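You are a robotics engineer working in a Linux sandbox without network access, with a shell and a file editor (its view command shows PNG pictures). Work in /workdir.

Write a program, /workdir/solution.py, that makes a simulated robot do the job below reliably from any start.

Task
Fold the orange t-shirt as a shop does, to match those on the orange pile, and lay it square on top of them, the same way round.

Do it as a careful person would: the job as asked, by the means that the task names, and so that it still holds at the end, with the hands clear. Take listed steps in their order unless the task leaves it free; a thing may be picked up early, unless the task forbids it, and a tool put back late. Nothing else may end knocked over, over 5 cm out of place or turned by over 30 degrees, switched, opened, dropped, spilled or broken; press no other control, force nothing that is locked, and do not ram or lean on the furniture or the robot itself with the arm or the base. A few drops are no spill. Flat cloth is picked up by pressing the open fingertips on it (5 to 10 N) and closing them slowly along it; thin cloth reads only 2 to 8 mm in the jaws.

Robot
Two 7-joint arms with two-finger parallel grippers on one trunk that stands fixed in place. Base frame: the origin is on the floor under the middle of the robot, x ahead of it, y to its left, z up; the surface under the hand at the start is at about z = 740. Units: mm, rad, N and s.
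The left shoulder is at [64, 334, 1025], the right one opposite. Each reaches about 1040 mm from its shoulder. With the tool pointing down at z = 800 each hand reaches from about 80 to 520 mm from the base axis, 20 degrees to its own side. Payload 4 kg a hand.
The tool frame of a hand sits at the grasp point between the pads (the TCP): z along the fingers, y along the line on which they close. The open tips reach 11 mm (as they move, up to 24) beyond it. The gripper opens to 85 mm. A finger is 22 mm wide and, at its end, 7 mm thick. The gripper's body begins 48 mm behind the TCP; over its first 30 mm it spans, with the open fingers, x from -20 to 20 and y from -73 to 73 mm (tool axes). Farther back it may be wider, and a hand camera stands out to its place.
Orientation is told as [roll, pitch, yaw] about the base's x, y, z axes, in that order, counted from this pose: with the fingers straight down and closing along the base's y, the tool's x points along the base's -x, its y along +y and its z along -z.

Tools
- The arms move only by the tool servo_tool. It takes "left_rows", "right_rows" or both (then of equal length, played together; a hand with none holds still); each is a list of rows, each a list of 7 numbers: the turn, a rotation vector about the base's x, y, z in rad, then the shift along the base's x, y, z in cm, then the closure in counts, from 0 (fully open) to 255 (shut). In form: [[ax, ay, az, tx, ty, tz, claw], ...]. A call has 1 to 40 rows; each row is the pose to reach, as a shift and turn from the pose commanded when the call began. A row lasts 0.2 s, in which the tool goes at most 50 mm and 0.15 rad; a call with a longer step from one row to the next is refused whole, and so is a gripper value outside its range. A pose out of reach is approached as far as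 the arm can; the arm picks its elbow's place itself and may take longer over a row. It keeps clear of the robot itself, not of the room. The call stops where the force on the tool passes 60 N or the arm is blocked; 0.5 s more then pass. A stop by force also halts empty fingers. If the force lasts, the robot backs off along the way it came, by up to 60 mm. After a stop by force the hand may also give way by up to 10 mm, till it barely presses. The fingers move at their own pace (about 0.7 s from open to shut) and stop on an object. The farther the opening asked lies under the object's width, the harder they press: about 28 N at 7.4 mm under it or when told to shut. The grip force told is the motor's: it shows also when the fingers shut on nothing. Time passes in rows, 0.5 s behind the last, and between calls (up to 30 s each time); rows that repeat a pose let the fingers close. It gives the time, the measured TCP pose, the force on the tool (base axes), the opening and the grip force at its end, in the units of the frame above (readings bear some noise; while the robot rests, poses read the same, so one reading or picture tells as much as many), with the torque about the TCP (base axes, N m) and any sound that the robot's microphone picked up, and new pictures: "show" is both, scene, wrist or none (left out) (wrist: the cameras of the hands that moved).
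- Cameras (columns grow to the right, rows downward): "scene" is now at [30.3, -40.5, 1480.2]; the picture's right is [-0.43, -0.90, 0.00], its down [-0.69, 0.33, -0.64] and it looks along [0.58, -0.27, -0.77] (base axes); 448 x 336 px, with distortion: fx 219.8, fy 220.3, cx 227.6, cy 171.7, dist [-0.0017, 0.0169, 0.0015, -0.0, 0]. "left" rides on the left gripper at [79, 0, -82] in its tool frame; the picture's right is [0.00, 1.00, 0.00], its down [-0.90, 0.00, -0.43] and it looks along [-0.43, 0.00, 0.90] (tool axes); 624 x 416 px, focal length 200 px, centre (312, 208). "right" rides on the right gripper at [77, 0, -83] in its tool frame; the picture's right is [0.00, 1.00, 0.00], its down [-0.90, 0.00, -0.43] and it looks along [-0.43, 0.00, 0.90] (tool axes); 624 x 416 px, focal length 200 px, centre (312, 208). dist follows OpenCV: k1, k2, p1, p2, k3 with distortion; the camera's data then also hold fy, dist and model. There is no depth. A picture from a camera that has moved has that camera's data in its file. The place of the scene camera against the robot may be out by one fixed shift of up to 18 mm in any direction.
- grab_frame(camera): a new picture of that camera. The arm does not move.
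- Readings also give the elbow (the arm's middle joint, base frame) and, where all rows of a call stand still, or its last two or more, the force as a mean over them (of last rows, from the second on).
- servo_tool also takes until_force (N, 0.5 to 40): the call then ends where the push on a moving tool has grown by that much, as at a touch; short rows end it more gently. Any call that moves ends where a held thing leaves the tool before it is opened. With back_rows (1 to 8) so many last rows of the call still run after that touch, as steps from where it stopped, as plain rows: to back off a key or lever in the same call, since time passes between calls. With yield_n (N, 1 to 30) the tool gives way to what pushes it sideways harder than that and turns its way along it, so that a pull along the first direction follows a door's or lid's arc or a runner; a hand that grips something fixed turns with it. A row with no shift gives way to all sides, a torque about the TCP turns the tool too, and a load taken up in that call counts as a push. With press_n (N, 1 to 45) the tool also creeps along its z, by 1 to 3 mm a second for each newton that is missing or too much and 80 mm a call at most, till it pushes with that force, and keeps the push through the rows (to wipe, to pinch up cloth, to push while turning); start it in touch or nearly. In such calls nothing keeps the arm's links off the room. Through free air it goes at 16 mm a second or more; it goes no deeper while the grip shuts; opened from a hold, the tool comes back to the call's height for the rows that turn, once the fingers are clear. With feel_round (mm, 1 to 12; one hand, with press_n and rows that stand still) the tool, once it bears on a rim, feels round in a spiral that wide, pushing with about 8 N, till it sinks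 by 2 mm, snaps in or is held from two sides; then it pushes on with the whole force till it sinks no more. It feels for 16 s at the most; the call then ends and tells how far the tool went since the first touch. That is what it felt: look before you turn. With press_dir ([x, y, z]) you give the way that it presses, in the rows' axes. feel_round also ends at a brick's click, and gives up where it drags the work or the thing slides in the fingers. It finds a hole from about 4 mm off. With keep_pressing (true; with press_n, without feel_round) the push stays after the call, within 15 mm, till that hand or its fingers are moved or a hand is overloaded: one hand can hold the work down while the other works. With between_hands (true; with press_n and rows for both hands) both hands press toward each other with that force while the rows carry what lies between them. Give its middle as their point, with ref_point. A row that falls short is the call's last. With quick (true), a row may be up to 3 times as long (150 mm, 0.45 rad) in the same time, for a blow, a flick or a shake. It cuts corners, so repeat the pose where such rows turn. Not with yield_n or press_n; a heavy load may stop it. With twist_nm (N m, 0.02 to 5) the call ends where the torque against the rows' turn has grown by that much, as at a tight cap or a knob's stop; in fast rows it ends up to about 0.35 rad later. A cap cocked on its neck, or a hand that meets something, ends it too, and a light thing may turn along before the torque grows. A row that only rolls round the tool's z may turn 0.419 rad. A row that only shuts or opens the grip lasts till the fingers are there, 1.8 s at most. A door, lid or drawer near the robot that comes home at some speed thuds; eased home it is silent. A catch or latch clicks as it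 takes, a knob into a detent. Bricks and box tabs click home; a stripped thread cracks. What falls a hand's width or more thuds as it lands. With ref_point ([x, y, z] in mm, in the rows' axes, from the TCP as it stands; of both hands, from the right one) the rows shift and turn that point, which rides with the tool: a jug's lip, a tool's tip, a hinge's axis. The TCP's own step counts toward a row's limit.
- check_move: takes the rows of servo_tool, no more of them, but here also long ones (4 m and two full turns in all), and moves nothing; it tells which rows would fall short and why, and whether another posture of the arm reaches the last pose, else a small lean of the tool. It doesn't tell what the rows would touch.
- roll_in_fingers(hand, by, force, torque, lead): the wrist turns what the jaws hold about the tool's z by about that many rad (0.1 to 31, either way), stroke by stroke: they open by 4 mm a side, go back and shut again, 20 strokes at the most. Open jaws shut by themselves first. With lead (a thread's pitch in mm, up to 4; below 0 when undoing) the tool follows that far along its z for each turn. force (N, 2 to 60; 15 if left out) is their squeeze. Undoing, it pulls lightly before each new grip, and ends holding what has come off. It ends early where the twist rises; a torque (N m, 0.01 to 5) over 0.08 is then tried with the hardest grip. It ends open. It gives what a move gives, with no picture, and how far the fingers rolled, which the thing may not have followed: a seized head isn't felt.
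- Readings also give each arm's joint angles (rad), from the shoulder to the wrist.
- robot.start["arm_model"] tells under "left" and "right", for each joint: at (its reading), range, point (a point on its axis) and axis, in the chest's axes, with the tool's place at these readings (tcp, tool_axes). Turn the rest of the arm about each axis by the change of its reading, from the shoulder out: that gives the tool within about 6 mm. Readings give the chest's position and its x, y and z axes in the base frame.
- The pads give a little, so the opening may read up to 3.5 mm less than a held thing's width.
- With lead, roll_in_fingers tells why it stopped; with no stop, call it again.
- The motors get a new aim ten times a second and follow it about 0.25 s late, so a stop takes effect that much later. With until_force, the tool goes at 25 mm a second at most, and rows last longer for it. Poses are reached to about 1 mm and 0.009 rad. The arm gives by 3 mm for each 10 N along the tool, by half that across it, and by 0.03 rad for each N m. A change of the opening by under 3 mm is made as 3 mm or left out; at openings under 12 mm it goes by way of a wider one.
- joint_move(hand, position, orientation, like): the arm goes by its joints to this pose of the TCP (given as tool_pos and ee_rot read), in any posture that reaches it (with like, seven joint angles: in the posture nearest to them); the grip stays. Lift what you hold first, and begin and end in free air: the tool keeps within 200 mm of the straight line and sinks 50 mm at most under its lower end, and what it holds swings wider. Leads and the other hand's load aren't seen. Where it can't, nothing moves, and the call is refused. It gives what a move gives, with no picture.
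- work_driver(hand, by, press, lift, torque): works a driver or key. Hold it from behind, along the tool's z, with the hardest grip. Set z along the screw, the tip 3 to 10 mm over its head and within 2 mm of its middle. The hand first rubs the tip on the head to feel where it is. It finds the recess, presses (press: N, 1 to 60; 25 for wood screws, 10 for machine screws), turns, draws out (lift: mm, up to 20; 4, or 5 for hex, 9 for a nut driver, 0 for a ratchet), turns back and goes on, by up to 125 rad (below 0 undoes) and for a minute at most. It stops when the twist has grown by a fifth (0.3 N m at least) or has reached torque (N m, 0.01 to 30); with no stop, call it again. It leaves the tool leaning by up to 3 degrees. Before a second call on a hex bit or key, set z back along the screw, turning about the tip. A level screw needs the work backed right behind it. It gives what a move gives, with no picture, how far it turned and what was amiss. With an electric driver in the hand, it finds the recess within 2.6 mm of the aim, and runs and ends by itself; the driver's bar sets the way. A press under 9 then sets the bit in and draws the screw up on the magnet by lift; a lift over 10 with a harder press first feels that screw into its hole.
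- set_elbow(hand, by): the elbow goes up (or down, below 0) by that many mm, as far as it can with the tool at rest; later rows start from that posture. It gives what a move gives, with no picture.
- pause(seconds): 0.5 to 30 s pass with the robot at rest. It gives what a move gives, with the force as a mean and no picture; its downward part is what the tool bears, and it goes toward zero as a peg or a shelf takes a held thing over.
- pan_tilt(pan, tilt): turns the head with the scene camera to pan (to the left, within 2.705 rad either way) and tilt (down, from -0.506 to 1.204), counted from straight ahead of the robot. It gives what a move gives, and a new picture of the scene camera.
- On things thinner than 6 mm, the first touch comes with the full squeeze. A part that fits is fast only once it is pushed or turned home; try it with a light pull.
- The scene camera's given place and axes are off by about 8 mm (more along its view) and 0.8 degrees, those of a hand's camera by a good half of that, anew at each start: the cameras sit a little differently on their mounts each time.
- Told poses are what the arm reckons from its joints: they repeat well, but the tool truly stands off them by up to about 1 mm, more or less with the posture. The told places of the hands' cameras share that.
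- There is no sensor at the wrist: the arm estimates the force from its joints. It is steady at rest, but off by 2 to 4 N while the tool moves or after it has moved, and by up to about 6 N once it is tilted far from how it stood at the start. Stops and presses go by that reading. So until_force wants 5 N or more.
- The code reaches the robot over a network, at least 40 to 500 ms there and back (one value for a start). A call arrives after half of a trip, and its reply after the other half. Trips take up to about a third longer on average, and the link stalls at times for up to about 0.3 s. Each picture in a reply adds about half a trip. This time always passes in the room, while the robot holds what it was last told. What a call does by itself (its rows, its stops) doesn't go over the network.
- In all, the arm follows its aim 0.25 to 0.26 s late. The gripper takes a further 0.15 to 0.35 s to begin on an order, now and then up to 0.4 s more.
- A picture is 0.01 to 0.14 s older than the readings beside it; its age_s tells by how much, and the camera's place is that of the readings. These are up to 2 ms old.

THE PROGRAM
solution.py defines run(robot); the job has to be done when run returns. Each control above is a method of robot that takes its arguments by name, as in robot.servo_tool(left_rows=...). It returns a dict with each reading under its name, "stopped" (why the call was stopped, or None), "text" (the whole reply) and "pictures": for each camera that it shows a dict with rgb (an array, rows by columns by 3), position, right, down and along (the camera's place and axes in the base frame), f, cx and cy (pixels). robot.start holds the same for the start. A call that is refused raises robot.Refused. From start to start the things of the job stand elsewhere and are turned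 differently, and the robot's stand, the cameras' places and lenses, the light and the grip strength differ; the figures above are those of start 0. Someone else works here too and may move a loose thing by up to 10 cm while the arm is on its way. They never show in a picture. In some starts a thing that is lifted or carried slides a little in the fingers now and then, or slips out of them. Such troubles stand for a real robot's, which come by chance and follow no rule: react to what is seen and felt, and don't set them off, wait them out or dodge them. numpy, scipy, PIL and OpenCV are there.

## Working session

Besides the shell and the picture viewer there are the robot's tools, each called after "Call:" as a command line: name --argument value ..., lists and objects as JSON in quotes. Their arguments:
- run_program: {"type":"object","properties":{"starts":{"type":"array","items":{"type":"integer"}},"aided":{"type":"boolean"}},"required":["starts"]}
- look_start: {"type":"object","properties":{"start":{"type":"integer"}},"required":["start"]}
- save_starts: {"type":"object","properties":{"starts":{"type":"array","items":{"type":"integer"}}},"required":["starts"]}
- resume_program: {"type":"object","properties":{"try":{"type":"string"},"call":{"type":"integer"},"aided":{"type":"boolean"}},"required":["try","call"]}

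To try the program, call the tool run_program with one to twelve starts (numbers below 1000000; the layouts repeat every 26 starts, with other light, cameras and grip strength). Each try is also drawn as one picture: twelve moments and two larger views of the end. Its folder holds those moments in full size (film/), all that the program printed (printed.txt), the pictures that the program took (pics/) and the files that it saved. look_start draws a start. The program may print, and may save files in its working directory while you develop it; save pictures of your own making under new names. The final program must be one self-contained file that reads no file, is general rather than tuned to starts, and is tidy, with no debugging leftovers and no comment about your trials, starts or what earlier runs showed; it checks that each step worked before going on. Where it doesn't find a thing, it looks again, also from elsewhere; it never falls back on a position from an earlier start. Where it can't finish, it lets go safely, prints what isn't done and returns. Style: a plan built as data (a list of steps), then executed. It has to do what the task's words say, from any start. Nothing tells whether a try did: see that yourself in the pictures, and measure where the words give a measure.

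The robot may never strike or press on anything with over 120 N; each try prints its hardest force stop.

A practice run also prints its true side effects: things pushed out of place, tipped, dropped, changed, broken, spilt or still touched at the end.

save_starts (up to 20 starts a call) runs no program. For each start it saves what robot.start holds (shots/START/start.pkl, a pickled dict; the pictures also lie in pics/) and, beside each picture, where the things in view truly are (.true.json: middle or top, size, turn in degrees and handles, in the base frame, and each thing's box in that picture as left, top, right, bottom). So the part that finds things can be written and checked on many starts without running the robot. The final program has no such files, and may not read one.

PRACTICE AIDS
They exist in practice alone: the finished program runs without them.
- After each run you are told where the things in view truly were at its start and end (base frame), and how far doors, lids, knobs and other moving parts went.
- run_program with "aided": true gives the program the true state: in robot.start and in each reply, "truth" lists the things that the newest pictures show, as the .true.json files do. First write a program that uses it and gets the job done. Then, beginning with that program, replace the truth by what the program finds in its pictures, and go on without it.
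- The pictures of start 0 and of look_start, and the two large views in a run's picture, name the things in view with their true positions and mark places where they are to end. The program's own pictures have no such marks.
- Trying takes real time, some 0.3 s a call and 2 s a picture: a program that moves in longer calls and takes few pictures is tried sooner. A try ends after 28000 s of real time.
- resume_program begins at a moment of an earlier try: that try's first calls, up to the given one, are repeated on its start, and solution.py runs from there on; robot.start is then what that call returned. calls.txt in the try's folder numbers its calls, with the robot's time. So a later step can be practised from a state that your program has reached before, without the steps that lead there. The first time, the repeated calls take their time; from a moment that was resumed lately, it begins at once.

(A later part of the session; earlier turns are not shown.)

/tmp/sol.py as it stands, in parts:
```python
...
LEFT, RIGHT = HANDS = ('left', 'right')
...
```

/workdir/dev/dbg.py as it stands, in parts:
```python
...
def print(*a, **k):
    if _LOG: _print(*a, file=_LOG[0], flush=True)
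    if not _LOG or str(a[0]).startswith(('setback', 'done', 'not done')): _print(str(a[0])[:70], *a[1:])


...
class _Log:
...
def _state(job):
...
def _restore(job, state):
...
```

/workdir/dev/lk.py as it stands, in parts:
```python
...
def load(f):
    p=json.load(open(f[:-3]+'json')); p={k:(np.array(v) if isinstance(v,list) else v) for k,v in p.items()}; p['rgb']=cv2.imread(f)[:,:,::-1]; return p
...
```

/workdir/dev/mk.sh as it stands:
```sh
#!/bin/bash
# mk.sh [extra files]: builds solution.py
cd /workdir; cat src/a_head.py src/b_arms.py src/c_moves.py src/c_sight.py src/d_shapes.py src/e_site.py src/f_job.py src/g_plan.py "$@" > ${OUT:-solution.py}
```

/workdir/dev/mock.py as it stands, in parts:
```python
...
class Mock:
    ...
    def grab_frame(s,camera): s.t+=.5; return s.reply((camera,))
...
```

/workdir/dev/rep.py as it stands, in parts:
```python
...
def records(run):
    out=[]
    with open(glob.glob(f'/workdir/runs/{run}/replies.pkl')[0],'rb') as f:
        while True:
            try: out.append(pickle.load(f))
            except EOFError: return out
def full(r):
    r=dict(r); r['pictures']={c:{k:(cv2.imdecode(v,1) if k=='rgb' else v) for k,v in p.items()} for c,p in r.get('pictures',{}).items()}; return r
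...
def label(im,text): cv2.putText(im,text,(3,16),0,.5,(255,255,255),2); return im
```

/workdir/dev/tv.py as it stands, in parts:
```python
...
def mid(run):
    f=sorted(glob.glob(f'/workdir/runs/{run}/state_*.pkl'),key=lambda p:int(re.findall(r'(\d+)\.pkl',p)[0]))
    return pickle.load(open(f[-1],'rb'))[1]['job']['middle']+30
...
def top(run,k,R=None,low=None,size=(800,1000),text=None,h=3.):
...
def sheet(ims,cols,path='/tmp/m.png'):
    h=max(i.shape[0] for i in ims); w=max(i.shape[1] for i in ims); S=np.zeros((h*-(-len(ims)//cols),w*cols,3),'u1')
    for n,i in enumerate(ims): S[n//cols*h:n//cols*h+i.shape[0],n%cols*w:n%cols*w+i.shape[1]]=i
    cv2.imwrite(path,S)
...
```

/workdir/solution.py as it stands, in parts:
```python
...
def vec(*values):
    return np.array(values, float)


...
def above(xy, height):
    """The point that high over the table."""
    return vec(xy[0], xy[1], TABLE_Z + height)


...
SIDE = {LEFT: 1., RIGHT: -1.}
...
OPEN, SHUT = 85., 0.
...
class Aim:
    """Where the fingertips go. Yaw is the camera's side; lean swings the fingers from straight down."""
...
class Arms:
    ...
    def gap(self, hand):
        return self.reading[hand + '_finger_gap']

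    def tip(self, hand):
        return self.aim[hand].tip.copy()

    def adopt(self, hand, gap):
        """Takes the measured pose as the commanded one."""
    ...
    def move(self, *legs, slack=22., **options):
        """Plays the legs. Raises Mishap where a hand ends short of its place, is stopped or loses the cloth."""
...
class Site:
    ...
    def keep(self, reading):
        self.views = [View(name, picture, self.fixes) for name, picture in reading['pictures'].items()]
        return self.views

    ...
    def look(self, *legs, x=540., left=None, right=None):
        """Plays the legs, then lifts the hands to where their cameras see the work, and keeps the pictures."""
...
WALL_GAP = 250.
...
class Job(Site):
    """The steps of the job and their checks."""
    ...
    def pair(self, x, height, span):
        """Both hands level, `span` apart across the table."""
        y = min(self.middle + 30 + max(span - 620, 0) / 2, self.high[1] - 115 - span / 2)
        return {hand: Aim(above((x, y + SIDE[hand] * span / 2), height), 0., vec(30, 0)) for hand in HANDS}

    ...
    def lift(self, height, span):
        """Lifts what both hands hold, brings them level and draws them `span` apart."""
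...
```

View /tmp/m.png

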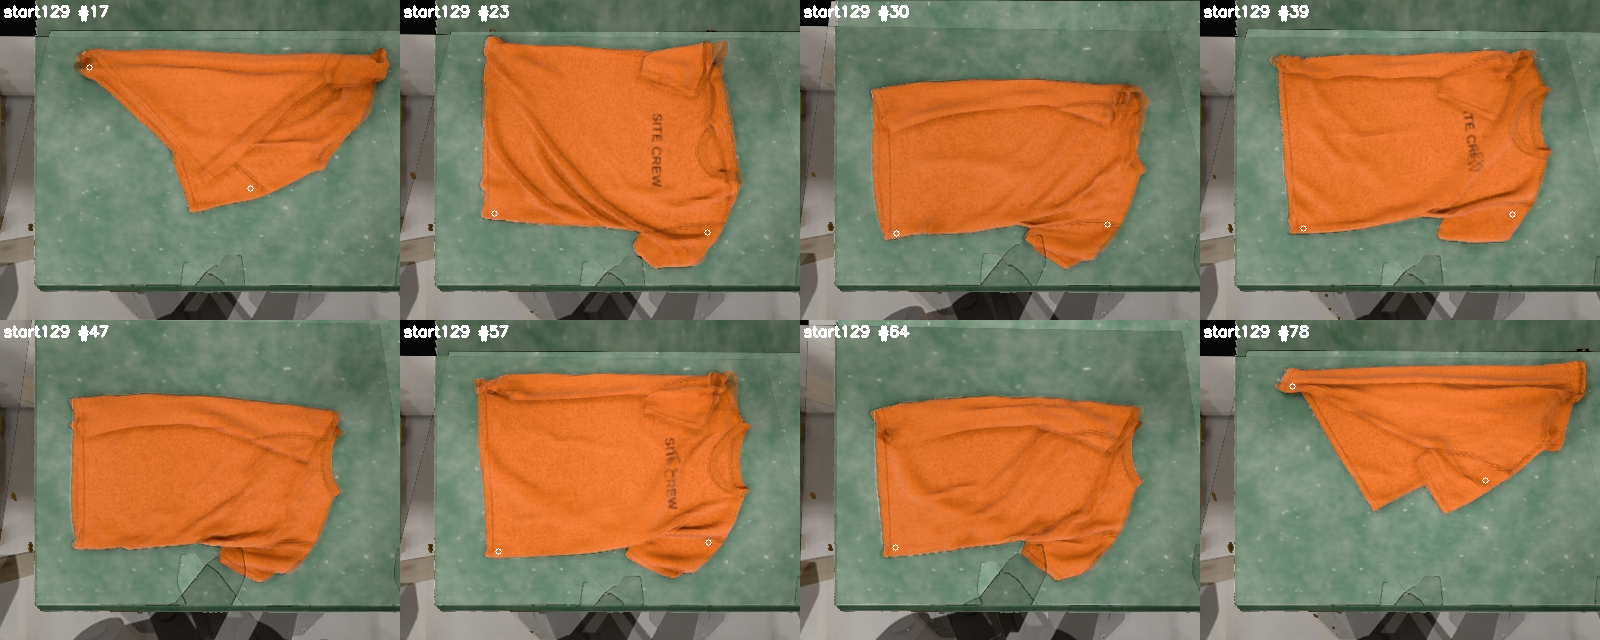

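```bash
cd /workdir; cat > dev/exp.sh <<'EOF'
#!/bin/bash
# exp.sh run state_call resume_call tailfile : builds an experiment
cd /workdir
python - "$@" <<'PY' > /tmp/opts.py
import sys,pickle,zlib,base64
run,sc,rc,tail=sys.argv[1:5]
st=pickle.load(open(f'/workdir/runs/{run}/state_{sc}.pkl','rb'))
print('_ST=%r'%base64.b64encode(zlib.compress(pickle.dumps(st))).decode())
print('''
def run(robot):
    import base64, zlib
    robot=_Log(robot,%s)
    job=Job(robot); aim=dict(job.arms.aim)
    _restore(job,_pk.loads(zlib.decompress(base64.b64decode(_ST)))[1])
    job.arms.aim=aim; job.arms.holding=set(); job.arms.wall=job.low[1]-15-WALL_GAP
    for h in HANDS:
        if job.arms.gap(h)<12: job.arms.adopt(h,SHUT); job.arms.holding.add(h)
    if robot.start.get('pictures'): job.keep(robot.start)
    _pk.dump((2,_state(job)),open('state_%%d.pkl'%%robot.count,'wb'))
    try: tail(job)
    except (Mishap,robot.Refused) as e: print('setback',e)
def drop(job):
    arms=job.arms
    arms.move({'speed': 200, **{hand: Aim(above(arms.tip(hand), 30), None, arms.aim[hand].lean) for hand in HANDS}}, slack=50.)
    arms.holding=set()
    job.look({'rows': 3, **{hand: Aim(gap=34.) for hand in HANDS}},{hand: Aim(arms.tip(hand) + vec(-10, SIDE[hand] * 25, 110)) for hand in HANDS})
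'''%rc)
print(open(tail).read())
PY
dev/mk.sh dev/dbg.py /tmp/opts.py; python -c "import ast;ast.parse(open('solution.py').read())"; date
EOF
chmod +x dev/exp.sh
cat > /tmp/t.py <<'EOF'
def tail(job):
    arms=job.arms; span=555
    job.lift(730,span)
    job.robot.grab_frame(camera='scene')
    legs=[job.pair(x,h,span) for x,h in [(340,720),(385,600),(450,460),(550,310),(690,165),(880,110)]]
    job.keep(arms.move(*legs[:4],show='scene',slack=50.))
    job.keep(arms.move(*legs[4:],show='scene',slack=50.))
    job.keep(arms.move({'speed':300,**job.pair(1000,90,span)},{'rows':1},show='scene',slack=50.))
    drop(job)
EOF
dev/exp.sh 031_start129 33 42 /tmp/t.py; python - <<'EOF'
import pickle
print(pickle.load(open('/workdir/runs/031_start129/state_33.pkl','rb'))[1]['job'])
EOF
```

```text
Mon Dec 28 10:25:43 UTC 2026
{'fixes': {'left': array([ 9.59623815e-01, -3.68384093e-01,  7.44248941e+00,  6.51722806e-03,
        7.36302309e-03, -4.91955377e-03]), 'right': array([ 4.76564696e+00,  2.57563857e+00, -2.44192170e+00, -3.46359850e-03,
        9.60784478e-04, -2.01696573e-03]), 'scene': array([-8.29840999e+00,  9.68295727e+00, -1.74194754e+00,  8.81754624e-03,
       -1.64422042e-02, -2.51200449e-03])}, 'low': array([  330. , -1092.5]), 'high': array([1127.5,  490. ]), 'middle': np.float64(56.0), 'pile': ('@', 'Frame', {'origin': array([ 565.42979362, -762.30110978]), 'angle': np.float64(-0.5353994970880824), 'skew': 0.0}), 'home': None, 'pile_height': 39.0, 'shirt': ('@', 'Frame', {'origin': array([713.52649748, 395.47616911]), 'angle': -91.58983985850715, 'skew': 0.0}), 'outline': ('@', 'Piece', {'normals': array([[-9.62532089e-01, -2.71167805e-01],
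       [-8.98444710e-01, -4.39086670e-01],
       [-8.94699353e-01, -4.46668856e-01],
       [-9.08348981e-01, -4.18213017e-01],
       [-8.94162848e-01, -4.47741892e-01],
       [-8.70087896e-01, -4.92896595e-01],
       [-8.67024845e-01, -4.98264908e-01],
       [-9.11959161e-01, -4.10280988e-01],
       [-9.68501637e-01, -2.49007185e-01],
       [-9.95798235e-01, -9.15744233e-02],
       [-9.98669715e-01, -5.15635611e-02],
       [-9.84658138e-01, -1.74494560e-01],
       [-9.63757336e-01, -2.66780430e-01],
       [-8.25919303e-01, -5.63788351e-01],
       [-6.72440156e-01, -7.40151496e-01],
       [-6.03065993e-01, -7.97691299e-01],
       [-5.64795845e-01, -8.25230667e-01],
       [-6.67998715e-01, -7.44162426e-01],
       [-7.19583691e-01, -6.94405726e-01],
       [-7.64816581e-01, -6.44248086e-01],
       [-7.49182995e-01, -6.62363072e-01],
       [-7.21649024e-01, -6.92259118e-01],
       [-6.62354773e-01, -7.49190332e-01],
       [-6.44585792e-01, -7.64531985e-01],
       [-6.40194512e-01, -7.68212852e-01],
       [-6.40184400e-01, -7.68221280e-01],
       [-6.40174287e-01, -7.68229707e-01],
       [-6.39839210e-01, -7.68508807e-01],
       [-6.16990103e-01, -7.86970910e-01],
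       [-5.87758431e-01, -8.09036481e-01],
       [-6.12199503e-01, -7.90703338e-01],
       [-5.82157415e-01, -8.13076100e-01],
       [-5.60258755e-01, -8.28317649e-01],
       [-5.49484365e-01, -8.35503999e-01],
       [-5.30364334e-01, -8.47769823e-01],
       [-5.05103809e-01, -8.63058597e-01],
       [-4.98789673e-01, -8.66723060e-01],
       [-4.47213595e-01, -8.94427191e-01],
       [-4.17659188e-01, -9.08603765e-01],
       [-3.86137740e-01, -9.22441134e-01],
       [-3.86120233e-01, -9.22448462e-01],
       [-4.10297905e-01, -9.11951550e-01],
       [-3.89588734e-01, -9.20988935e-01],
       [-3.79005529e-01, -9.25394407e-01],
       [-3.24523776e-01, -9.45877539e-01],
       [-3.50060956e-01, -9.36726922e-01],
       [-3.57388004e-01, -9.33956002e-01],
       [-3.71840821e-01, -9.28296507e-01],
       [-3.23879589e-01, -9.46098310e-01],
       [-3.16265854e-01, -9.48670601e-01],
       [-3.23879589e-01, -9.46098310e-01],
       [-3.71249720e-01, -9.28533061e-01],
       [-3.50024289e-01, -9.36740624e-01],
       [-3.16227766e-01, -9.48683298e-01],
       [-2.81183219e-01, -9.59654103e-01],
       [-2.81183219e-01, -9.59654103e-01],
       [-3.16227766e-01, -9.48683298e-01],
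       [-3.50042623e-01, -9.36733773e-01],
       [-3.58025844e-01, -9.33711677e-01],
       [-4.18237431e-01, -9.08337741e-01],
       [-4.76201261e-01, -8.79336318e-01],
       [-6.01889634e-01, -7.98579281e-01],
       [-7.21890120e-01, -6.92007699e-01],
       [-6.97652720e-01, -7.16436098e-01],
       [-5.02640141e-01, -8.64495742e-01],
       [-5.34536862e-02, -9.98570330e-01],
       [ 2.71998104e-01, -9.62297787e-01],
       [ 4.40173250e-01, -8.97912863e-01],
       [ 5.07928828e-01, -8.61399040e-01],
       [ 5.30323560e-01, -8.47795330e-01],
       [ 5.48608843e-01, -8.36079145e-01],
       [ 4.81465881e-01, -8.76464834e-01],
       [ 4.47197635e-01, -8.94435171e-01],
       [ 3.50042623e-01, -9.36733773e-01],
       [ 2.11835534e-01, -9.77305329e-01],
       [ 1.15794421e-01, -9.93273201e-01],
       [-4.02958192e-02, -9.99187794e-01],
       [-1.54989122e-01, -9.87916177e-01],
       [-1.63647128e-01, -9.86518939e-01],
       [-1.15794421e-01, -9.93273201e-01],
       [-9.75900520e-03, -9.99952380e-01],
       [-2.23051041e-05, -1.00000000e+00],
       [ 0.00000000e+00, -1.00000000e+00],
       [-7.60948487e-04, -9.99999710e-01],
       [-5.07833820e-02, -9.98709692e-01],
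       [-2.02698277e-01, -9.79241241e-01],
       [-3.07839360e-01, -9.51438347e-01],
       [-3.15558777e-01, -9.48906033e-01],
       [-2.72524155e-01, -9.62148941e-01],
       [-2.11814713e-01, -9.77309842e-01],
       [-1.55744188e-01, -9.87797423e-01],
       [-5.00475528e-02, -9.98746836e-01],
       [-1.05198365e-02, -9.99944665e-01],
       [-1.15794421e-01, -9.93273201e-01],
       [-1.63647128e-01, -9.86518939e-01],
       [-1.55010628e-01, -9.87912802e-01],
       [-5.00253314e-02, -9.98747949e-01],
       [-7.60948487e-04, -9.99999710e-01],
       [ 0.00000000e+00, -1.00000000e+00],
       [ 0.00000000e+00, -1.00000000e+00],
       [ 7.60948487e-04, -9.99999710e-01],
       [ 5.00253314e-02, -9.98747949e-01],
       [ 1.55765686e-01, -9.87794033e-01],
       [ 2.20896885e-01, -9.75297168e-01],
       [ 4.03463352e-01, -9.14995805e-01],
       [ 4.91632719e-01, -8.70802658e-01],
       [ 5.74457581e-01, -8.18534353e-01],
       [ 7.03254400e-01, -7.10938288e-01],
       [ 7.98210706e-01, -6.02378344e-01],
       [ 8.92652627e-01, -4.50745259e-01],
       [ 9.14628239e-01, -4.04295913e-01],
       [ 9.63997756e-01, -2.65910372e-01],
       [ 9.64385387e-01, -2.64501086e-01],
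       [ 9.84922760e-01, -1.72994673e-01],
       [ 9.93270653e-01, -1.15816279e-01],
       [ 9.99952380e-01, -9.75900520e-03],
       [ 1.00000000e+00, -2.23051041e-05],
       [ 1.00000000e+00, -0.00000000e+00],
       [ 1.00000000e+00, -0.00000000e+00],
       [ 1.00000000e+00, -0.00000000e+00],
       [ 1.00000000e+00, -0.00000000e+00],
       [ 1.00000000e+00, -0.00000000e+00],
       [ 1.00000000e+00, -0.00000000e+00],
       [ 1.00000000e+00, -0.00000000e+00],
       [ 1.00000000e+00, -0.00000000e+00],
       [ 1.00000000e+00, -0.00000000e+00],
       [ 1.00000000e+00, -0.00000000e+00],
       [ 9.99999710e-01, -7.60948487e-04],
       [ 9.98747949e-01, -5.00253314e-02],
       [ 9.87912802e-01, -1.55010628e-01],
       [ 9.86518939e-01, -1.63647128e-01],
       [ 9.93273201e-01, -1.15794421e-01],
       [ 9.99944665e-01, -1.05198365e-02],
       [ 9.98746836e-01, -5.00475528e-02],
       [ 9.87912802e-01, -1.55010628e-01],
       [ 9.86518939e-01, -1.63647128e-01],
       [ 9.93270653e-01, -1.15816279e-01],
       [ 9.99809560e-01, -1.95152227e-02],
       [ 9.93270653e-01, -1.15816279e-01],
       [ 9.86518939e-01, -1.63647128e-01],
       [ 9.87912802e-01, -1.55010628e-01],
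       [ 9.98747949e-01, -5.00253314e-02],
       [ 9.99999710e-01, -7.60948487e-04],
       [ 1.00000000e+00, -0.00000000e+00],
       [ 1.00000000e+00, -2.23051041e-05],
       [ 9.99952380e-01, -9.75900520e-03],
       [ 9.93273201e-01, -1.15794421e-01],
       [ 9.86518939e-01, -1.63647128e-01],
       [ 9.87912802e-01, -1.55010628e-01],
       [ 9.98747949e-01, -5.00253314e-02],
       [ 9.99999710e-01, -7.60948487e-04],
       [ 1.00000000e+00, -2.23051041e-05],
       [ 9.99952380e-01, -9.75900520e-03],
       [ 9.93273201e-01, -1.15794421e-01],
       [ 9.86518939e-01, -1.63647128e-01],
       [ 9.87912802e-01, -1.55010628e-01],
       [ 9.93273201e-01, -1.15794421e-01],
       [ 9.99952380e-01, -9.75900520e-03],
       [ 1.00000000e+00, -2.23051041e-05],
       [ 1.00000000e+00, -0.00000000e+00],
       [ 1.00000000e+00, -0.00000000e+00],
       [ 1.00000000e+00, -0.00000000e+00],
       [ 1.00000000e+00, -0.00000000e+00],
       [ 1.00000000e+00, -0.00000000e+00],
       [ 1.00000000e+00, -0.00000000e+00],
       [ 9.99999710e-01,  7.60948487e-04],
       [ 9.98747949e-01,  5.00253314e-02],
       [ 9.87912802e-01,  1.55010628e-01],
       [ 9.86518939e-01,  1.63647128e-01],
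       [ 9.93273201e-01,  1.15794421e-01],
       [ 9.99952380e-01,  9.75900520e-03],
       [ 1.00000000e+00,  2.23051041e-05],
       [ 1.00000000e+00, -0.00000000e+00],
       [ 1.00000000e+00, -0.00000000e+00],
       [ 1.00000000e+00, -0.00000000e+00],
       [ 1.00000000e+00, -0.00000000e+00],
       [ 1.00000000e+00, -0.00000000e+00],
       [ 1.00000000e+00, -0.00000000e+00],
       [ 1.00000000e+00, -0.00000000e+00],
       [ 1.00000000e+00, -0.00000000e+00],
       [ 1.00000000e+00, -0.00000000e+00],
       [ 1.00000000e+00, -0.00000000e+00],
       [ 1.00000000e+00, -2.23051041e-05],
       [ 9.99952380e-01, -9.75900520e-03],
       [ 9.93273201e-01, -1.15794421e-01],
       [ 9.86522491e-01, -1.63625713e-01],
       [ 9.89346471e-01, -1.45580084e-01],
       [ 9.97796804e-01,  6.63440865e-02],
       [ 9.86639876e-01,  1.62916407e-01],
       [ 9.87912802e-01,  1.55010628e-01],
       [ 9.98747949e-01,  5.00253314e-02],
       [ 9.99999710e-01,  7.60948487e-04],
       [ 1.00000000e+00, -0.00000000e+00],
       [ 9.99999710e-01,  7.60948487e-04],
       [ 9.98747949e-01,  5.00253314e-02],
       [ 9.87912802e-01,  1.55010628e-01],
       [ 9.86518939e-01,  1.63647128e-01],
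       [ 9.93273201e-01,  1.15794421e-01],
       [ 9.99952380e-01,  9.75900520e-03],
       [ 1.00000000e+00,  2.23051041e-05],
       [ 1.00000000e+00, -0.00000000e+00],
       [ 1.00000000e+00, -0.00000000e+00],
       [ 1.00000000e+00, -0.00000000e+00],
       [ 1.00000000e+00, -0.00000000e+00],
       [ 1.00000000e+00, -0.00000000e+00],
       [ 1.00000000e+00, -0.00000000e+00],
       [ 1.00000000e+00, -0.00000000e+00],
       [ 1.00000000e+00, -0.00000000e+00],
       [ 9.99999710e-01,  7.60948487e-04],
       [ 9.98747949e-01,  5.00253314e-02],
       [ 9.87912802e-01,  1.55010628e-01],
       [ 9.86518939e-01,  1.63647128e-01],
       [ 9.93273201e-01,  1.15794421e-01],
       [ 9.99952380e-01,  9.75900520e-03],
       [ 9.99999999e-01,  4.46102082e-05],
       [ 9.99952380e-01,  9.75900520e-03],
       [ 9.93273201e-01,  1.15794421e-01],
       [ 9.86515387e-01,  1.63668543e-01],
       [ 9.86393924e-01,  1.64398987e-01],
       [ 9.86393924e-01,  1.64398987e-01],
       [ 9.86397491e-01,  1.64377580e-01],
       [ 9.87797423e-01,  1.55744188e-01],
       [ 9.95019827e-01,  9.96771942e-02],
       [ 9.87797423e-01,  1.55744188e-01],
       [ 9.86515387e-01,  1.63668543e-01],
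       [ 9.87912802e-01,  1.55010628e-01],
       [ 9.98746836e-01,  5.00475528e-02],
       [ 9.99944665e-01,  1.05198365e-02],
       [ 9.93273201e-01,  1.15794421e-01],
       [ 9.86397491e-01,  1.64377580e-01],
       [ 9.79241241e-01,  2.02698277e-01],
       [ 9.79093097e-01,  2.03412651e-01],
       [ 9.77309842e-01,  2.11814713e-01],
       [ 9.64577847e-01,  2.63798363e-01],
       [ 9.84794808e-01,  1.73721577e-01],
       [ 9.86390356e-01,  1.64420394e-01],
       [ 9.86390356e-01,  1.64420394e-01],
       [ 9.84763975e-01,  1.73896274e-01],
       [ 9.54411941e-01,  2.98492625e-01],
       [ 7.94038660e-01,  6.07867261e-01],
       [ 3.76209380e-01,  9.26534674e-01],
       [ 5.13455178e-02,  9.98680949e-01],
       [-1.15029296e-01,  9.93362100e-01],
       [-1.63647128e-01,  9.86518939e-01],
       [-1.55010628e-01,  9.87912802e-01],
       [-5.00253314e-02,  9.98747949e-01],
       [-7.60948487e-04,  9.99999710e-01],
       [ 0.00000000e+00,  1.00000000e+00],
       [ 0.00000000e+00,  1.00000000e+00],
       [ 0.00000000e+00,  1.00000000e+00],
       [ 0.00000000e+00,  1.00000000e+00],
       [ 0.00000000e+00,  1.00000000e+00],
       [ 0.00000000e+00,  1.00000000e+00],
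       [-7.38643402e-04,  9.99999727e-01],
       [-4.02958192e-02,  9.99187794e-01],
       [-4.02958192e-02,  9.99187794e-01],
       [ 0.00000000e+00,  1.00000000e+00],
       [ 4.02958192e-02,  9.99187794e-01],
       [ 4.02958192e-02,  9.99187794e-01],
       [ 7.38643402e-04,  9.99999727e-01],
       [ 0.00000000e+00,  1.00000000e+00],
       [ 0.00000000e+00,  1.00000000e+00],
       [ 0.00000000e+00,  1.00000000e+00],
       [ 0.00000000e+00,  1.00000000e+00],
       [ 0.00000000e+00,  1.00000000e+00],
       [ 0.00000000e+00,  1.00000000e+00],
       [ 0.00000000e+00,  1.00000000e+00],
       [ 0.00000000e+00,  1.00000000e+00],
       [ 0.00000000e+00,  1.00000000e+00],
       [ 0.00000000e+00,  1.00000000e+00],
       [ 0.00000000e+00,  1.00000000e+00],
       [ 0.00000000e+00,  1.00000000e+00],
       [ 0.00000000e+00,  1.00000000e+00],
       [ 0.00000000e+00,  1.00000000e+00],
       [ 0.00000000e+00,  1.00000000e+00],
       [ 0.00000000e+00,  1.00000000e+00],
       [ 0.00000000e+00,  1.00000000e+00],
       [ 0.00000000e+00,  1.00000000e+00],
       [ 0.00000000e+00,  1.00000000e+00],
       [ 0.00000000e+00,  1.00000000e+00],
       [ 0.00000000e+00,  1.00000000e+00],
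       [ 0.00000000e+00,  1.00000000e+00],
       [ 0.00000000e+00,  1.00000000e+00],
       [-2.23051041e-05,  1.00000000e+00],
       [-9.75900520e-03,  9.99952380e-01],
       [-1.15794421e-01,  9.93273201e-01],
       [-1.63647128e-01,  9.86518939e-01],
       [-1.55032134e-01,  9.87909428e-01],
       [-5.97406226e-02,  9.98213934e-01],
       [-1.16540019e-01,  9.93185997e-01],
       [-1.63647128e-01,  9.86518939e-01],
       [-1.63647128e-01,  9.86518939e-01],
       [-1.16540019e-01,  9.93185997e-01],
       [-5.97406226e-02,  9.98213934e-01],
       [-1.55053640e-01,  9.87906053e-01],
       [-1.72994673e-01,  9.84922760e-01],
       [-2.27066978e-01,  9.73879144e-01],
       [-1.72994673e-01,  9.84922760e-01],
       [-1.55765686e-01,  9.87794033e-01],
       [-9.96771942e-02,  9.95019827e-01],
       [-1.55765686e-01,  9.87794033e-01],
       [-1.72994673e-01,  9.84922760e-01],
       [-2.27066978e-01,  9.73879144e-01],
       [-1.73721577e-01,  9.84794808e-01],
       [-2.02719221e-01,  9.79236906e-01],
       [-2.03412651e-01,  9.79093097e-01],
       [-2.12524862e-01,  9.77155660e-01],
       [-3.08513725e-01,  9.51219891e-01],
       [-3.57369833e-01,  9.33962956e-01],
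       [-4.02855539e-01,  9.15263577e-01],
       [-3.57369833e-01,  9.33962956e-01],
       [-3.09193862e-01,  9.50999030e-01],
       [-2.69914292e-01,  9.62884352e-01],
       [-5.13045516e-01,  8.58361403e-01],
       [-8.19866235e-01,  5.72555112e-01],
       [-9.82698954e-01,  1.85210056e-01],
       [-9.99999693e-01,  7.83867538e-04],
       [-9.93275749e-01, -1.15772563e-01],
       [-9.86397491e-01, -1.64377580e-01],
       [-9.79241241e-01, -2.02698277e-01],
       [-9.79093097e-01, -2.03412651e-01],
       [-9.77309842e-01, -2.11814713e-01],
       [-9.64577847e-01, -2.63798363e-01],
       [-9.84794808e-01, -1.73721577e-01],
       [-9.86390356e-01, -1.64420394e-01],
       [-9.86393924e-01, -1.64398987e-01],
       [-9.86393924e-01, -1.64398987e-01],
       [-9.86393924e-01, -1.64398987e-01],
       [-9.86390356e-01, -1.64420394e-01],
       [-9.84794808e-01, -1.73721577e-01],
< truncated lines 335-572 >
....25009512e+01],
       [ 8.46250000e+02, -3.75000279e+01],
       [ 8.46249940e+02, -3.25121988e+01],
       [ 8.46253006e+02, -2.76447430e+01],
       [ 8.46984469e+02, -2.27045589e+01],
       [ 8.48588499e+02, -1.76937633e+01],
       [ 8.48730177e+02, -1.51447430e+01],
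       [ 8.48749940e+02, -1.00121988e+01],
       [ 8.48750000e+02, -5.00002788e+00],
       [ 8.48750000e+02,  0.00000000e+00],
       [ 8.48750000e+02,  5.00000000e+00],
       [ 8.48750000e+02,  1.00000000e+01],
       [ 8.48750000e+02,  1.50000000e+01],
       [ 8.48750000e+02,  2.00000000e+01],
       [ 8.48750000e+02,  2.50000000e+01],
       [ 8.48750000e+02,  3.00009512e+01],
       [ 8.48748100e+02,  3.50625317e+01],
       [ 8.48588499e+02,  4.01937633e+01],
       [ 8.46984469e+02,  4.52045589e+01],
       [ 8.46253006e+02,  5.01447430e+01],
       [ 8.46249940e+02,  5.50121988e+01],
       [ 8.46250000e+02,  6.00000279e+01],
       [ 8.46250000e+02,  6.50000000e+01],
       [ 8.46250000e+02,  7.00000000e+01],
       [ 8.46250000e+02,  7.50000000e+01],
       [ 8.46250000e+02,  8.00000000e+01],
       [ 8.46250000e+02,  8.50000000e+01],
       [ 8.46250000e+02,  9.00000000e+01],
       [ 8.46250000e+02,  9.50000000e+01],
       [ 8.46250000e+02,  1.00000000e+02],
       [ 8.46250000e+02,  1.05000000e+02],
       [ 8.46250000e+02,  1.10000000e+02],
       [ 8.46250000e+02,  1.14999972e+02],
       [ 8.46249940e+02,  1.19987801e+02],
       [ 8.46253006e+02,  1.24855257e+02],
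       [ 8.46984474e+02,  1.29795468e+02],
       [ 8.48590291e+02,  1.34818025e+02],
       [ 8.48735497e+02,  1.40082930e+02],
       [ 8.47981979e+02,  1.45203646e+02],
       [ 8.46381283e+02,  1.50193763e+02],
       [ 8.46248770e+02,  1.55062532e+02],
       [ 8.46250000e+02,  1.60000951e+02],
       [ 8.46250000e+02,  1.65000000e+02],
       [ 8.46250000e+02,  1.70000951e+02],
       [ 8.46248100e+02,  1.75062532e+02],
       [ 8.46088499e+02,  1.80193763e+02],
       [ 8.44484469e+02,  1.85204559e+02],
       [ 8.43753006e+02,  1.90144743e+02],
       [ 8.43749940e+02,  1.95012199e+02],
       [ 8.43750000e+02,  2.00000028e+02],
       [ 8.43750000e+02,  2.05000000e+02],
       [ 8.43750000e+02,  2.10000000e+02],
       [ 8.43750000e+02,  2.15000000e+02],
       [ 8.43750000e+02,  2.20000000e+02],
       [ 8.43750000e+02,  2.25000000e+02],
       [ 8.43750000e+02,  2.30000000e+02],
       [ 8.43750000e+02,  2.35000000e+02],
       [ 8.43750000e+02,  2.40000000e+02],
       [ 8.43750000e+02,  2.45000951e+02],
       [ 8.43748100e+02,  2.50062532e+02],
       [ 8.43588499e+02,  2.55193763e+02],
       [ 8.41984469e+02,  2.60204559e+02],
       [ 8.41253006e+02,  2.65144743e+02],
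       [ 8.41249940e+02,  2.70012199e+02],
       [ 8.41250000e+02,  2.75000056e+02],
       [ 8.41249940e+02,  2.80012199e+02],
       [ 8.41230177e+02,  2.85144743e+02],
       [ 8.40481824e+02,  2.90204586e+02],
       [ 8.38879384e+02,  2.95205499e+02],
       [ 8.38721913e+02,  3.00205499e+02],
       [ 8.37981676e+02,  3.05205472e+02],
       [ 8.36381139e+02,  3.10194680e+02],
       [ 8.36243775e+02,  3.15124596e+02],
       [ 8.36088355e+02,  3.20194680e+02],
       [ 8.35481824e+02,  3.22704586e+02],
       [ 8.33881283e+02,  3.27693763e+02],
       [ 8.33748768e+02,  3.32562559e+02],
       [ 8.33749931e+02,  3.37513150e+02],
       [ 8.33730177e+02,  3.42644743e+02],
       [ 8.32981676e+02,  3.47705472e+02],
       [ 8.31370109e+02,  3.52753373e+02],
       [ 8.31077809e+02,  3.57754266e+02],
       [ 8.29472623e+02,  3.62764768e+02],
       [ 8.28570744e+02,  3.67829748e+02],
       [ 8.26982314e+02,  3.72717152e+02],
       [ 8.26244068e+02,  3.77705525e+02],
       [ 8.26086596e+02,  3.82705525e+02],
       [ 8.24482276e+02,  3.87717370e+02],
       [ 8.23692680e+02,  3.92872781e+02],
       [ 8.22583087e+02,  3.98101693e+02],
       [ 8.17958513e+02,  4.01000027e+02],
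       [ 8.12564182e+02,  4.01248017e+02],
       [ 8.07356213e+02,  4.01230288e+02],
       [ 8.02295441e+02,  4.00481828e+02],
       [ 7.97306237e+02,  3.98881283e+02],
       [ 7.92437468e+02,  3.98748770e+02],
       [ 7.87499049e+02,  3.98750000e+02],
       [ 7.82500000e+02,  3.98750000e+02],
       [ 7.77500000e+02,  3.98750000e+02],
       [ 7.72500000e+02,  3.98750000e+02],
       [ 7.67500000e+02,  3.98750000e+02],
       [ 7.62500000e+02,  3.98750000e+02],
       [ 7.57500000e+02,  3.98750000e+02],
       [ 7.52499077e+02,  3.98750000e+02],
       [ 7.47449630e+02,  3.98748650e+02],
       [ 7.42449630e+02,  3.98614007e+02],
       [ 7.37500000e+02,  3.97752641e+02],
       [ 7.32550370e+02,  3.98614007e+02],
       [ 7.27550370e+02,  3.98748650e+02],
       [ 7.22500923e+02,  3.98750000e+02],
       [ 7.17500000e+02,  3.98750000e+02],
       [ 7.12500000e+02,  3.98750000e+02],
       [ 7.07500000e+02,  3.98750000e+02],
       [ 7.02500000e+02,  3.98750000e+02],
       [ 6.97500000e+02,  3.98750000e+02],
       [ 6.92500000e+02,  3.98750000e+02],
       [ 6.87500000e+02,  3.98750000e+02],
       [ 6.82500000e+02,  3.98750000e+02],
       [ 6.77500000e+02,  3.98750000e+02],
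       [ 6.72500000e+02,  3.98750000e+02],
       [ 6.67500000e+02,  3.98750000e+02],
       [ 6.62500000e+02,  3.98750000e+02],
       [ 6.57500000e+02,  3.98750000e+02],
       [ 6.52500000e+02,  3.98750000e+02],
       [ 6.47500000e+02,  3.98750000e+02],
       [ 6.42500000e+02,  3.98750000e+02],
       [ 6.37500000e+02,  3.98750000e+02],
       [ 6.32500000e+02,  3.98750000e+02],
       [ 6.27500000e+02,  3.98750000e+02],
       [ 6.22500000e+02,  3.98750000e+02],
       [ 6.17500000e+02,  3.98750000e+02],
       [ 6.12500000e+02,  3.98750000e+02],
       [ 6.07500000e+02,  3.98750000e+02],
       [ 6.02499972e+02,  3.98750000e+02],
       [ 5.97487801e+02,  3.98749940e+02],
       [ 5.92355257e+02,  3.98730177e+02],
       [ 5.87295441e+02,  3.97981828e+02],
       [ 5.82306210e+02,  3.96381279e+02],
       [ 5.77425324e+02,  3.96248102e+02],
       [ 5.72354325e+02,  3.96230068e+02],
       [ 5.67295441e+02,  3.95481828e+02],
       [ 5.64795441e+02,  3.94484469e+02],
       [ 5.59854325e+02,  3.93752897e+02],
       [ 5.54925324e+02,  3.93747433e+02],
       [ 5.49806183e+02,  3.93588491e+02],
       [ 5.44783757e+02,  3.91982474e+02],
       [ 5.39716166e+02,  3.91217349e+02],
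       [ 5.34783757e+02,  3.90479833e+02],
       [ 5.29805293e+02,  3.88881135e+02],
       [ 5.24875404e+02,  3.88743775e+02],
       [ 5.19805293e+02,  3.88588350e+02],
       [ 5.14783757e+02,  3.86982474e+02],
       [ 5.09716166e+02,  3.86217349e+02],
       [ 5.04782848e+02,  3.85479673e+02],
       [ 4.99746601e+02,  3.83870104e+02],
       [ 4.94745734e+02,  3.83577809e+02],
       [ 4.89734344e+02,  3.81972431e+02],
       [ 4.84614358e+02,  3.81053712e+02],
       [ 4.79553288e+02,  3.79272048e+02],
       [ 4.76996431e+02,  3.78027737e+02],
       [ 4.72053288e+02,  3.75562860e+02],
       [ 4.67113508e+02,  3.73824061e+02],
       [ 4.62162607e+02,  3.72952285e+02],
       [ 4.56870442e+02,  3.71061203e+02],
       [ 4.52384629e+02,  3.68057888e+02],
       [ 4.51283375e+02,  3.62731178e+02],
       [ 4.51250000e+02,  3.57500980e+02],
       [ 4.51269820e+02,  3.52355284e+02],
       [ 4.52018324e+02,  3.47294528e+02],
       [ 4.53629891e+02,  3.42246627e+02],
       [ 4.53922191e+02,  3.37245734e+02],
       [ 4.55527377e+02,  3.32235232e+02],
       [ 4.56429256e+02,  3.27170252e+02],
       [ 4.58017686e+02,  3.22282848e+02],
       [ 4.58755932e+02,  3.17294475e+02],
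       [ 4.58913400e+02,  3.12294501e+02],
       [ 4.60515687e+02,  3.07294501e+02],
       [ 4.61120616e+02,  3.04794501e+02],
       [ 4.61278092e+02,  2.99794475e+02],
       [ 4.62020327e+02,  2.94782848e+02],
       [ 4.63659300e+02,  2.89670252e+02],
       [ 4.64529157e+02,  2.84736120e+02],
       [ 4.66118717e+02,  2.79806237e+02],
       [ 4.66249331e+02,  2.75000000e+02],
       [ 4.66118573e+02,  2.70192846e+02],
       [ 4.64518172e+02,  2.65204559e+02],
       [ 4.63769823e+02,  2.60144743e+02],
       [ 4.63750060e+02,  2.55012199e+02],
       [ 4.63750000e+02,  2.50000000e+02],
       [ 4.63750060e+02,  2.44987801e+02],
       [ 4.63769823e+02,  2.39855257e+02],
       [ 4.64518172e+02,  2.34795441e+02],
       [ 4.66118717e+02,  2.29806237e+02],
       [ 4.66251230e+02,  2.24937468e+02],
       [ 4.66250000e+02,  2.19999049e+02],
       [ 4.66250000e+02,  2.15000000e+02],
       [ 4.66250000e+02,  2.10000000e+02],
       [ 4.66250000e+02,  2.05000000e+02],
       [ 4.66250000e+02,  2.00000000e+02],
       [ 4.66250000e+02,  1.95000000e+02],
       [ 4.66250000e+02,  1.90000000e+02],
       [ 4.66250000e+02,  1.85000000e+02],
       [ 4.66250000e+02,  1.79999049e+02],
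       [ 4.66251900e+02,  1.74937468e+02],
       [ 4.66411501e+02,  1.69806237e+02],
       [ 4.68015531e+02,  1.64795441e+02],
       [ 4.68746997e+02,  1.59855230e+02],
       [ 4.68750238e+02,  1.54975606e+02],
       [ 4.68769826e+02,  1.49855230e+02],
       [ 4.69518324e+02,  1.44794528e+02],
       [ 4.71129891e+02,  1.39746627e+02],
       [ 4.71422006e+02,  1.34746627e+02],
       [ 4.73015835e+02,  1.29793615e+02],
       [ 4.73620620e+02,  1.27294475e+02],
       [ 4.73778087e+02,  1.22294501e+02],
       [ 4.74518476e+02,  1.17293615e+02],
       [ 4.76129891e+02,  1.12246627e+02],
       [ 4.76422006e+02,  1.07246627e+02],
       [ 4.78015835e+02,  1.02293615e+02],
       [ 4.78755928e+02,  9.72945013e+01],
       [ 4.78913400e+02,  9.22945013e+01],
       [ 4.80515535e+02,  8.72954143e+01],
       [ 4.81247103e+02,  8.23543250e+01],
       [ 4.81252567e+02,  7.74253242e+01],
       [ 4.81411650e+02,  7.23052929e+01],
       [ 4.83027184e+02,  6.72361197e+01],
       [ 4.83929256e+02,  6.21702520e+01],
       [ 4.85517526e+02,  5.72837567e+01],
       [ 4.86246997e+02,  5.23552297e+01],
       [ 4.86250051e+02,  4.74887523e+01],
       [ 4.86251229e+02,  4.25625039e+01],
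       [ 4.86118861e+02,  3.76946802e+01],
       [ 4.84529354e+02,  3.27647944e+01],
       [ 4.83679206e+02,  2.78963996e+01],
       [ 4.81994523e+02,  2.30965333e+01],
       [ 4.80760528e+02,  2.07922221e+01],
       [ 4.76877197e+02,  1.69997384e+01],
       [ 4.72486720e+02,  1.62734271e+01],
       [ 4.67882323e+02,  1.70878091e+01],
       [ 4.62953410e+02,  2.02782359e+01],
       [ 4.60373421e+02,  2.11700910e+01],
       [ 4.54999020e+02,  2.22466891e+01],
       [ 4.49542758e+02,  2.11400752e+01],
       [ 4.44343741e+02,  1.83004480e+01],
       [ 4.40817973e+02,  1.33341029e+01],
       [ 4.38923329e+02,  1.08352487e+01],
       [ 4.34169923e+02,  6.08128663e+00],
       [ 4.31694690e+02,  4.20734139e+00],
       [ 4.26689654e+02,  8.05364284e-01],
       [ 4.21595710e+02, -4.14946051e+00],
       [ 4.19189990e+02, -6.69514310e+00],
       [ 4.15744133e+02, -1.17717665e+01],
       [ 4.13964614e+02, -1.42996607e+01],
       [ 4.10715025e+02, -1.93136833e+01],
       [ 4.07156085e+02, -2.43981489e+01],
       [ 4.05788457e+02, -2.69403027e+01],
       [ 4.03853148e+02, -3.20027776e+01],
       [ 4.01975825e+02, -3.69409631e+01],
       [ 3.98916932e+02, -4.18759302e+01],
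       [ 3.97174582e+02, -4.43650711e+01],
       [ 3.94541609e+02, -4.93433878e+01],
       [ 3.91440284e+02, -5.43365162e+01],
       [ 3.88215014e+02, -5.93136996e+01],
       [ 3.86440590e+02, -6.18370955e+01],
       [ 3.83307441e+02, -6.68839160e+01],
       [ 3.80724180e+02, -7.20632747e+01],
       [ 3.78912189e+02, -7.73994773e+01],
       [ 3.78913217e+02, -8.01125341e+01]]), 'clear': array([ True,  True,  True,  True,  True,  True,  True,  True,  True,
        True,  True,  True,  True,  True,  True,  True,  True,  True,
        True,  True,  True,  True,  True,  True,  True,  True,  True,
        True,  True,  True,  True,  True,  True,  True,  True,  True,
        True,  True,  True,  True,  True,  True,  True,  True,  True,
        True,  True,  True,  True,  True,  True,  True,  True,  True,
        True,  True,  True,  True,  True,  True,  True,  True,  True,
        True,  True,  True,  True,  True,  True,  True,  True,  True,
        True,  True,  True,  True,  True,  True,  True,  True,  True,
        True,  True,  True,  True,  True,  True,  True,  True,  True,
        True,  True,  True,  True,  True,  True,  True,  True,  True,
        True,  True,  True,  True,  True,  True,  True,  True,  True,
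        True,  True,  True,  True,  True,  True,  True,  True,  True,
        True,  True,  True,  True,  True,  True,  True,  True,  True,
        True,  True,  True,  True,  True,  True,  True,  True,  True,
        True,  True,  True,  True,  True,  True,  True,  True,  True,
        True,  True,  True,  True,  True,  True,  True,  True,  True,
        True,  True,  True,  True,  True,  True,  True,  True,  True,
        True,  True,  True,  True,  True,  True,  True,  True,  True,
        True,  True,  True,  True,  True,  True,  True,  True,  True,
        True,  True,  True,  True,  True,  True,  True,  True,  True,
        True,  True,  True,  True,  True,  True,  True,  True,  True,
        True,  True,  True,  True,  True,  True,  True,  True,  True,
        True,  True,  True,  True,  True,  True,  True,  True,  True,
        True,  True,  True,  True,  True,  True,  True,  True,  True,
        True,  True,  True,  True,  True,  True,  True,  True,  True,
        True,  True,  True,  True,  True,  True,  True,  True,  True,
        True,  True,  True,  True,  True,  True,  True,  True,  True,
        True,  True,  True,  True,  True,  True,  True,  True,  True,
        True,  True,  True,  True,  True,  True,  True,  True,  True,
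        True,  True,  True,  True,  True,  True,  True,  True,  True,
        True,  True,  True,  True,  True,  True,  True,  True,  True,
        True,  True,  True,  True,  True,  True,  True,  True,  True,
        True,  True,  True,  True,  True,  True,  True,  True,  True,
        True,  True,  True,  True,  True,  True,  True,  True,  True,
        True,  True,  True,  True,  True,  True,  True,  True,  True,
        True,  True,  True,  True,  True,  True,  True,  True,  True,
        True,  True,  True,  True,  True,  True,  True,  True,  True,
        True,  True,  True,  True,  True,  True,  True,  True,  True,
        True,  True,  True,  True,  True,  True,  True,  True,  True,
        True,  True,  True,  True,  True,  True,  True,  True,  True,
        True,  True,  True,  True,  True,  True,  True,  True,  True,
        True,  True,  True,  True,  True,  True,  True,  True,  True,
        True,  True,  True,  True,  True,  True,  True,  True,  True,
        True,  True,  True,  True,  True,  True,  True,  True,  True,
        True,  True,  True,  True,  True,  True,  True,  True,  True,
        True,  True,  True,  True]), 'area': np.float64(254043.79178993334), 'centre': array([646.37539452,  64.89589764])}), 'far_edge': array([131.38086575, 146.65911202]), 'packet': None, 'fold_edge': None, 'hangs': 0, 'guesses': 0, 'lays': 2}
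```

Call:
resume_program --try "031_start129" --call 42 --aided true

```text
start 129: the program crashed; ended at 156 s after 2 calls; force stops 0; side effects: cs tee is still touched; picture: runs/032_start129/film.png
truly, at the start (base frame, mm): orange t-shirt middle [653.0, -337.0, 781.0], its own corners (two of the hem, then the upper outer ends) [[546.0, -242.0, 742.0], [661.0, -320.0, 741.0], [543.0, -372.0, 743.0], [621.0, -236.0, 741.0]], the middle of its top edge [778.0, -401.0, 749.0], 13% lying open; folded orange t-shirt middle [566.0, -763.0, 769.0], turned -89.0 degrees; folded orange t-shirt middle [572.0, -758.0, 749.0], turned -91.0 degrees
truly, at the end (base frame, mm): orange t-shirt middle [527.0, 48.0, 1230.0], its own corners (two of the hem, then the upper outer ends) [[498.0, 402.0, 1087.0], [534.0, 375.0, 1461.0], [503.0, -183.0, 1359.0], [558.0, -88.0, 900.0]], the middle of its top edge [506.0, -229.0, 1238.0], 14% lying open
Traceback (most recent call last):
  File "solution.py", line 1774, in run
    try: tail(job)
         ~~~~^^^^^
  File "solution.py", line 1785, in tail
    job.robot.grab_frame(camera='scene')
    ~~~~~~~~~~~~~~~~~~~~^^^^^^^^^^^^^^^^
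  File "solution.py", line 1672, in call
    print('%3d [%4.0f|%5.1f] %-26s' % (self.count, _time.time() - _T0, r['time'], _where()[-26:]), name[:9] if name != 'servo_tool' else '',
                                                                       ~^^^^^^^^
KeyError: 'time'
```

```bash
cd /workdir; cat > /tmp/t.py <<'EOF'
def tail(job):
    arms=job.arms; span=555
    job.lift(730,span)
    arms.move({'rows':1,LEFT:Aim()},show='scene')
    legs=[job.pair(x,h,span) for x,h in [(340,720),(385,600),(450,460),(550,310),(690,165),(880,110)]]
    job.keep(arms.move(*legs[:4],show='scene',slack=50.))
    job.keep(arms.move(*legs[4:],show='scene',slack=50.))
    job.keep(arms.move({'speed':300,**job.pair(1000,90,span)},{'rows':1},show='scene',slack=50.))
    drop(job)
EOF
dev/exp.sh 031_start129 33 42 /tmp/t.py
```

```text
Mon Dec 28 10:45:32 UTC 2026
```

Call:
resume_program --try "031_start129" --call 42 --aided true

```text
start 129: the program ran to its end; ended at 177 s after 7 calls; force stops 0; side effects: none; picture: runs/033_start129/film.png
truly, at the start (base frame, mm): orange t-shirt middle [653.0, -337.0, 781.0], its own corners (two of the hem, then the upper outer ends) [[546.0, -242.0, 742.0], [661.0, -320.0, 741.0], [543.0, -372.0, 743.0], [621.0, -236.0, 741.0]], the middle of its top edge [778.0, -401.0, 749.0], 13% lying open; folded orange t-shirt middle [566.0, -763.0, 769.0], turned -89.0 degrees; folded orange t-shirt middle [572.0, -758.0, 749.0], turned -91.0 degrees
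truly, at the end (base frame, mm): orange t-shirt middle [803.0, 50.0, 745.0], its own corners (two of the hem, then the upper outer ends) [[642.0, 410.0, 742.0], [1015.0, 394.0, 745.0], [910.0, -166.0, 746.0], [478.0, -81.0, 746.0]], the middle of its top edge [800.0, -237.0, 742.0], 85% lying open
```

```bash
cd /workdir; cat runs/033_start129/log.txt | cut -c1-200; cat > dev/ex.py <<'EOF'
"""ex.py runs: scene pictures and last top view of experiments."""
import sys; sys.path.insert(0,'/workdir/dev')
from tv import *
ims=[]
for run in sys.argv[1:]:
    R=records(run); P=[x for x in R if x[3].get('pictures') and x[1]!='start']
    for k,_,_,r in P:
        p=full(r)['pictures']
        if 'left' in p and 'right' in p: ims.append(top(run,k,R,low=(330,mid(run)-500)))
        elif 'scene' in p: ims.append(label(cv2.resize(np.ascontiguousarray(p['scene']['rgb'][...,::-1]),(426,320))[:,13:413].copy(),f'{run[:3]} #{k}'))
sheet(ims,int(os.environ.get('COLS',5)))
EOF
python dev/ex.py 033_start129
```

```text
 43 [  58|156.2] tail/lift                   l[502, 363, 1485] F3 g2.7 r[501, -191, 1483] F3 g2.7  
 44 [  66|157.0] _run_code/tail              l[502, 363, 1485] F3 g2.7  pic
      T [[548, 398, 1086], [536, 375, 1462], [501, -183, 1359], [586, -87, 903]] neck [518, -229, 1237] open 0.15 top 1496.0
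 45 [ 122|163.8] _run_code/tail              l[537, 360, 1070] F2 g2.7 r[534, -188, 1068] F2 g2.7  pic
      T [[504, 382, 750], [563, 374, 1032], [518, -186, 945], [418, -94, 741]] neck [542, -241, 819] open 0.3 top 1072.0
 46 [ 149|167.1] _run_code/tail              l[870, 363, 872] F1 g2.7 r[867, -188, 871] F2 g2.7  pic
      T [[526, 401, 742], [878, 378, 841], [801, -180, 773], [418, -95, 741]] neck [694, -241, 742] open 0.78 top 871.0
 47 [ 171|169.8] _run_code/tail              l[982, 358, 845] F3 g2.7 r[982, -201, 844] F4 g2.7  pic
      T [[642, 410, 742], [999, 380, 828], [909, -174, 767], [477, -81, 746]] neck [800, -237, 742] open 0.81 top 854.0
 48 [ 188|171.9] tail/drop                   l[981, 353, 779] F3 g2.7 r[983, -200, 784] F4 g2.7  
 49 [ 213|177.1] drop/look                   l[536, 336, 1150] F2 g85.3 r[536, -224, 1151] F2 g85.3  pic
      T [[642, 410, 742], [1015, 394, 745], [910, -166, 746], [478, -81, 746]] neck [800, -237, 742] open 0.85 top 778.0
```

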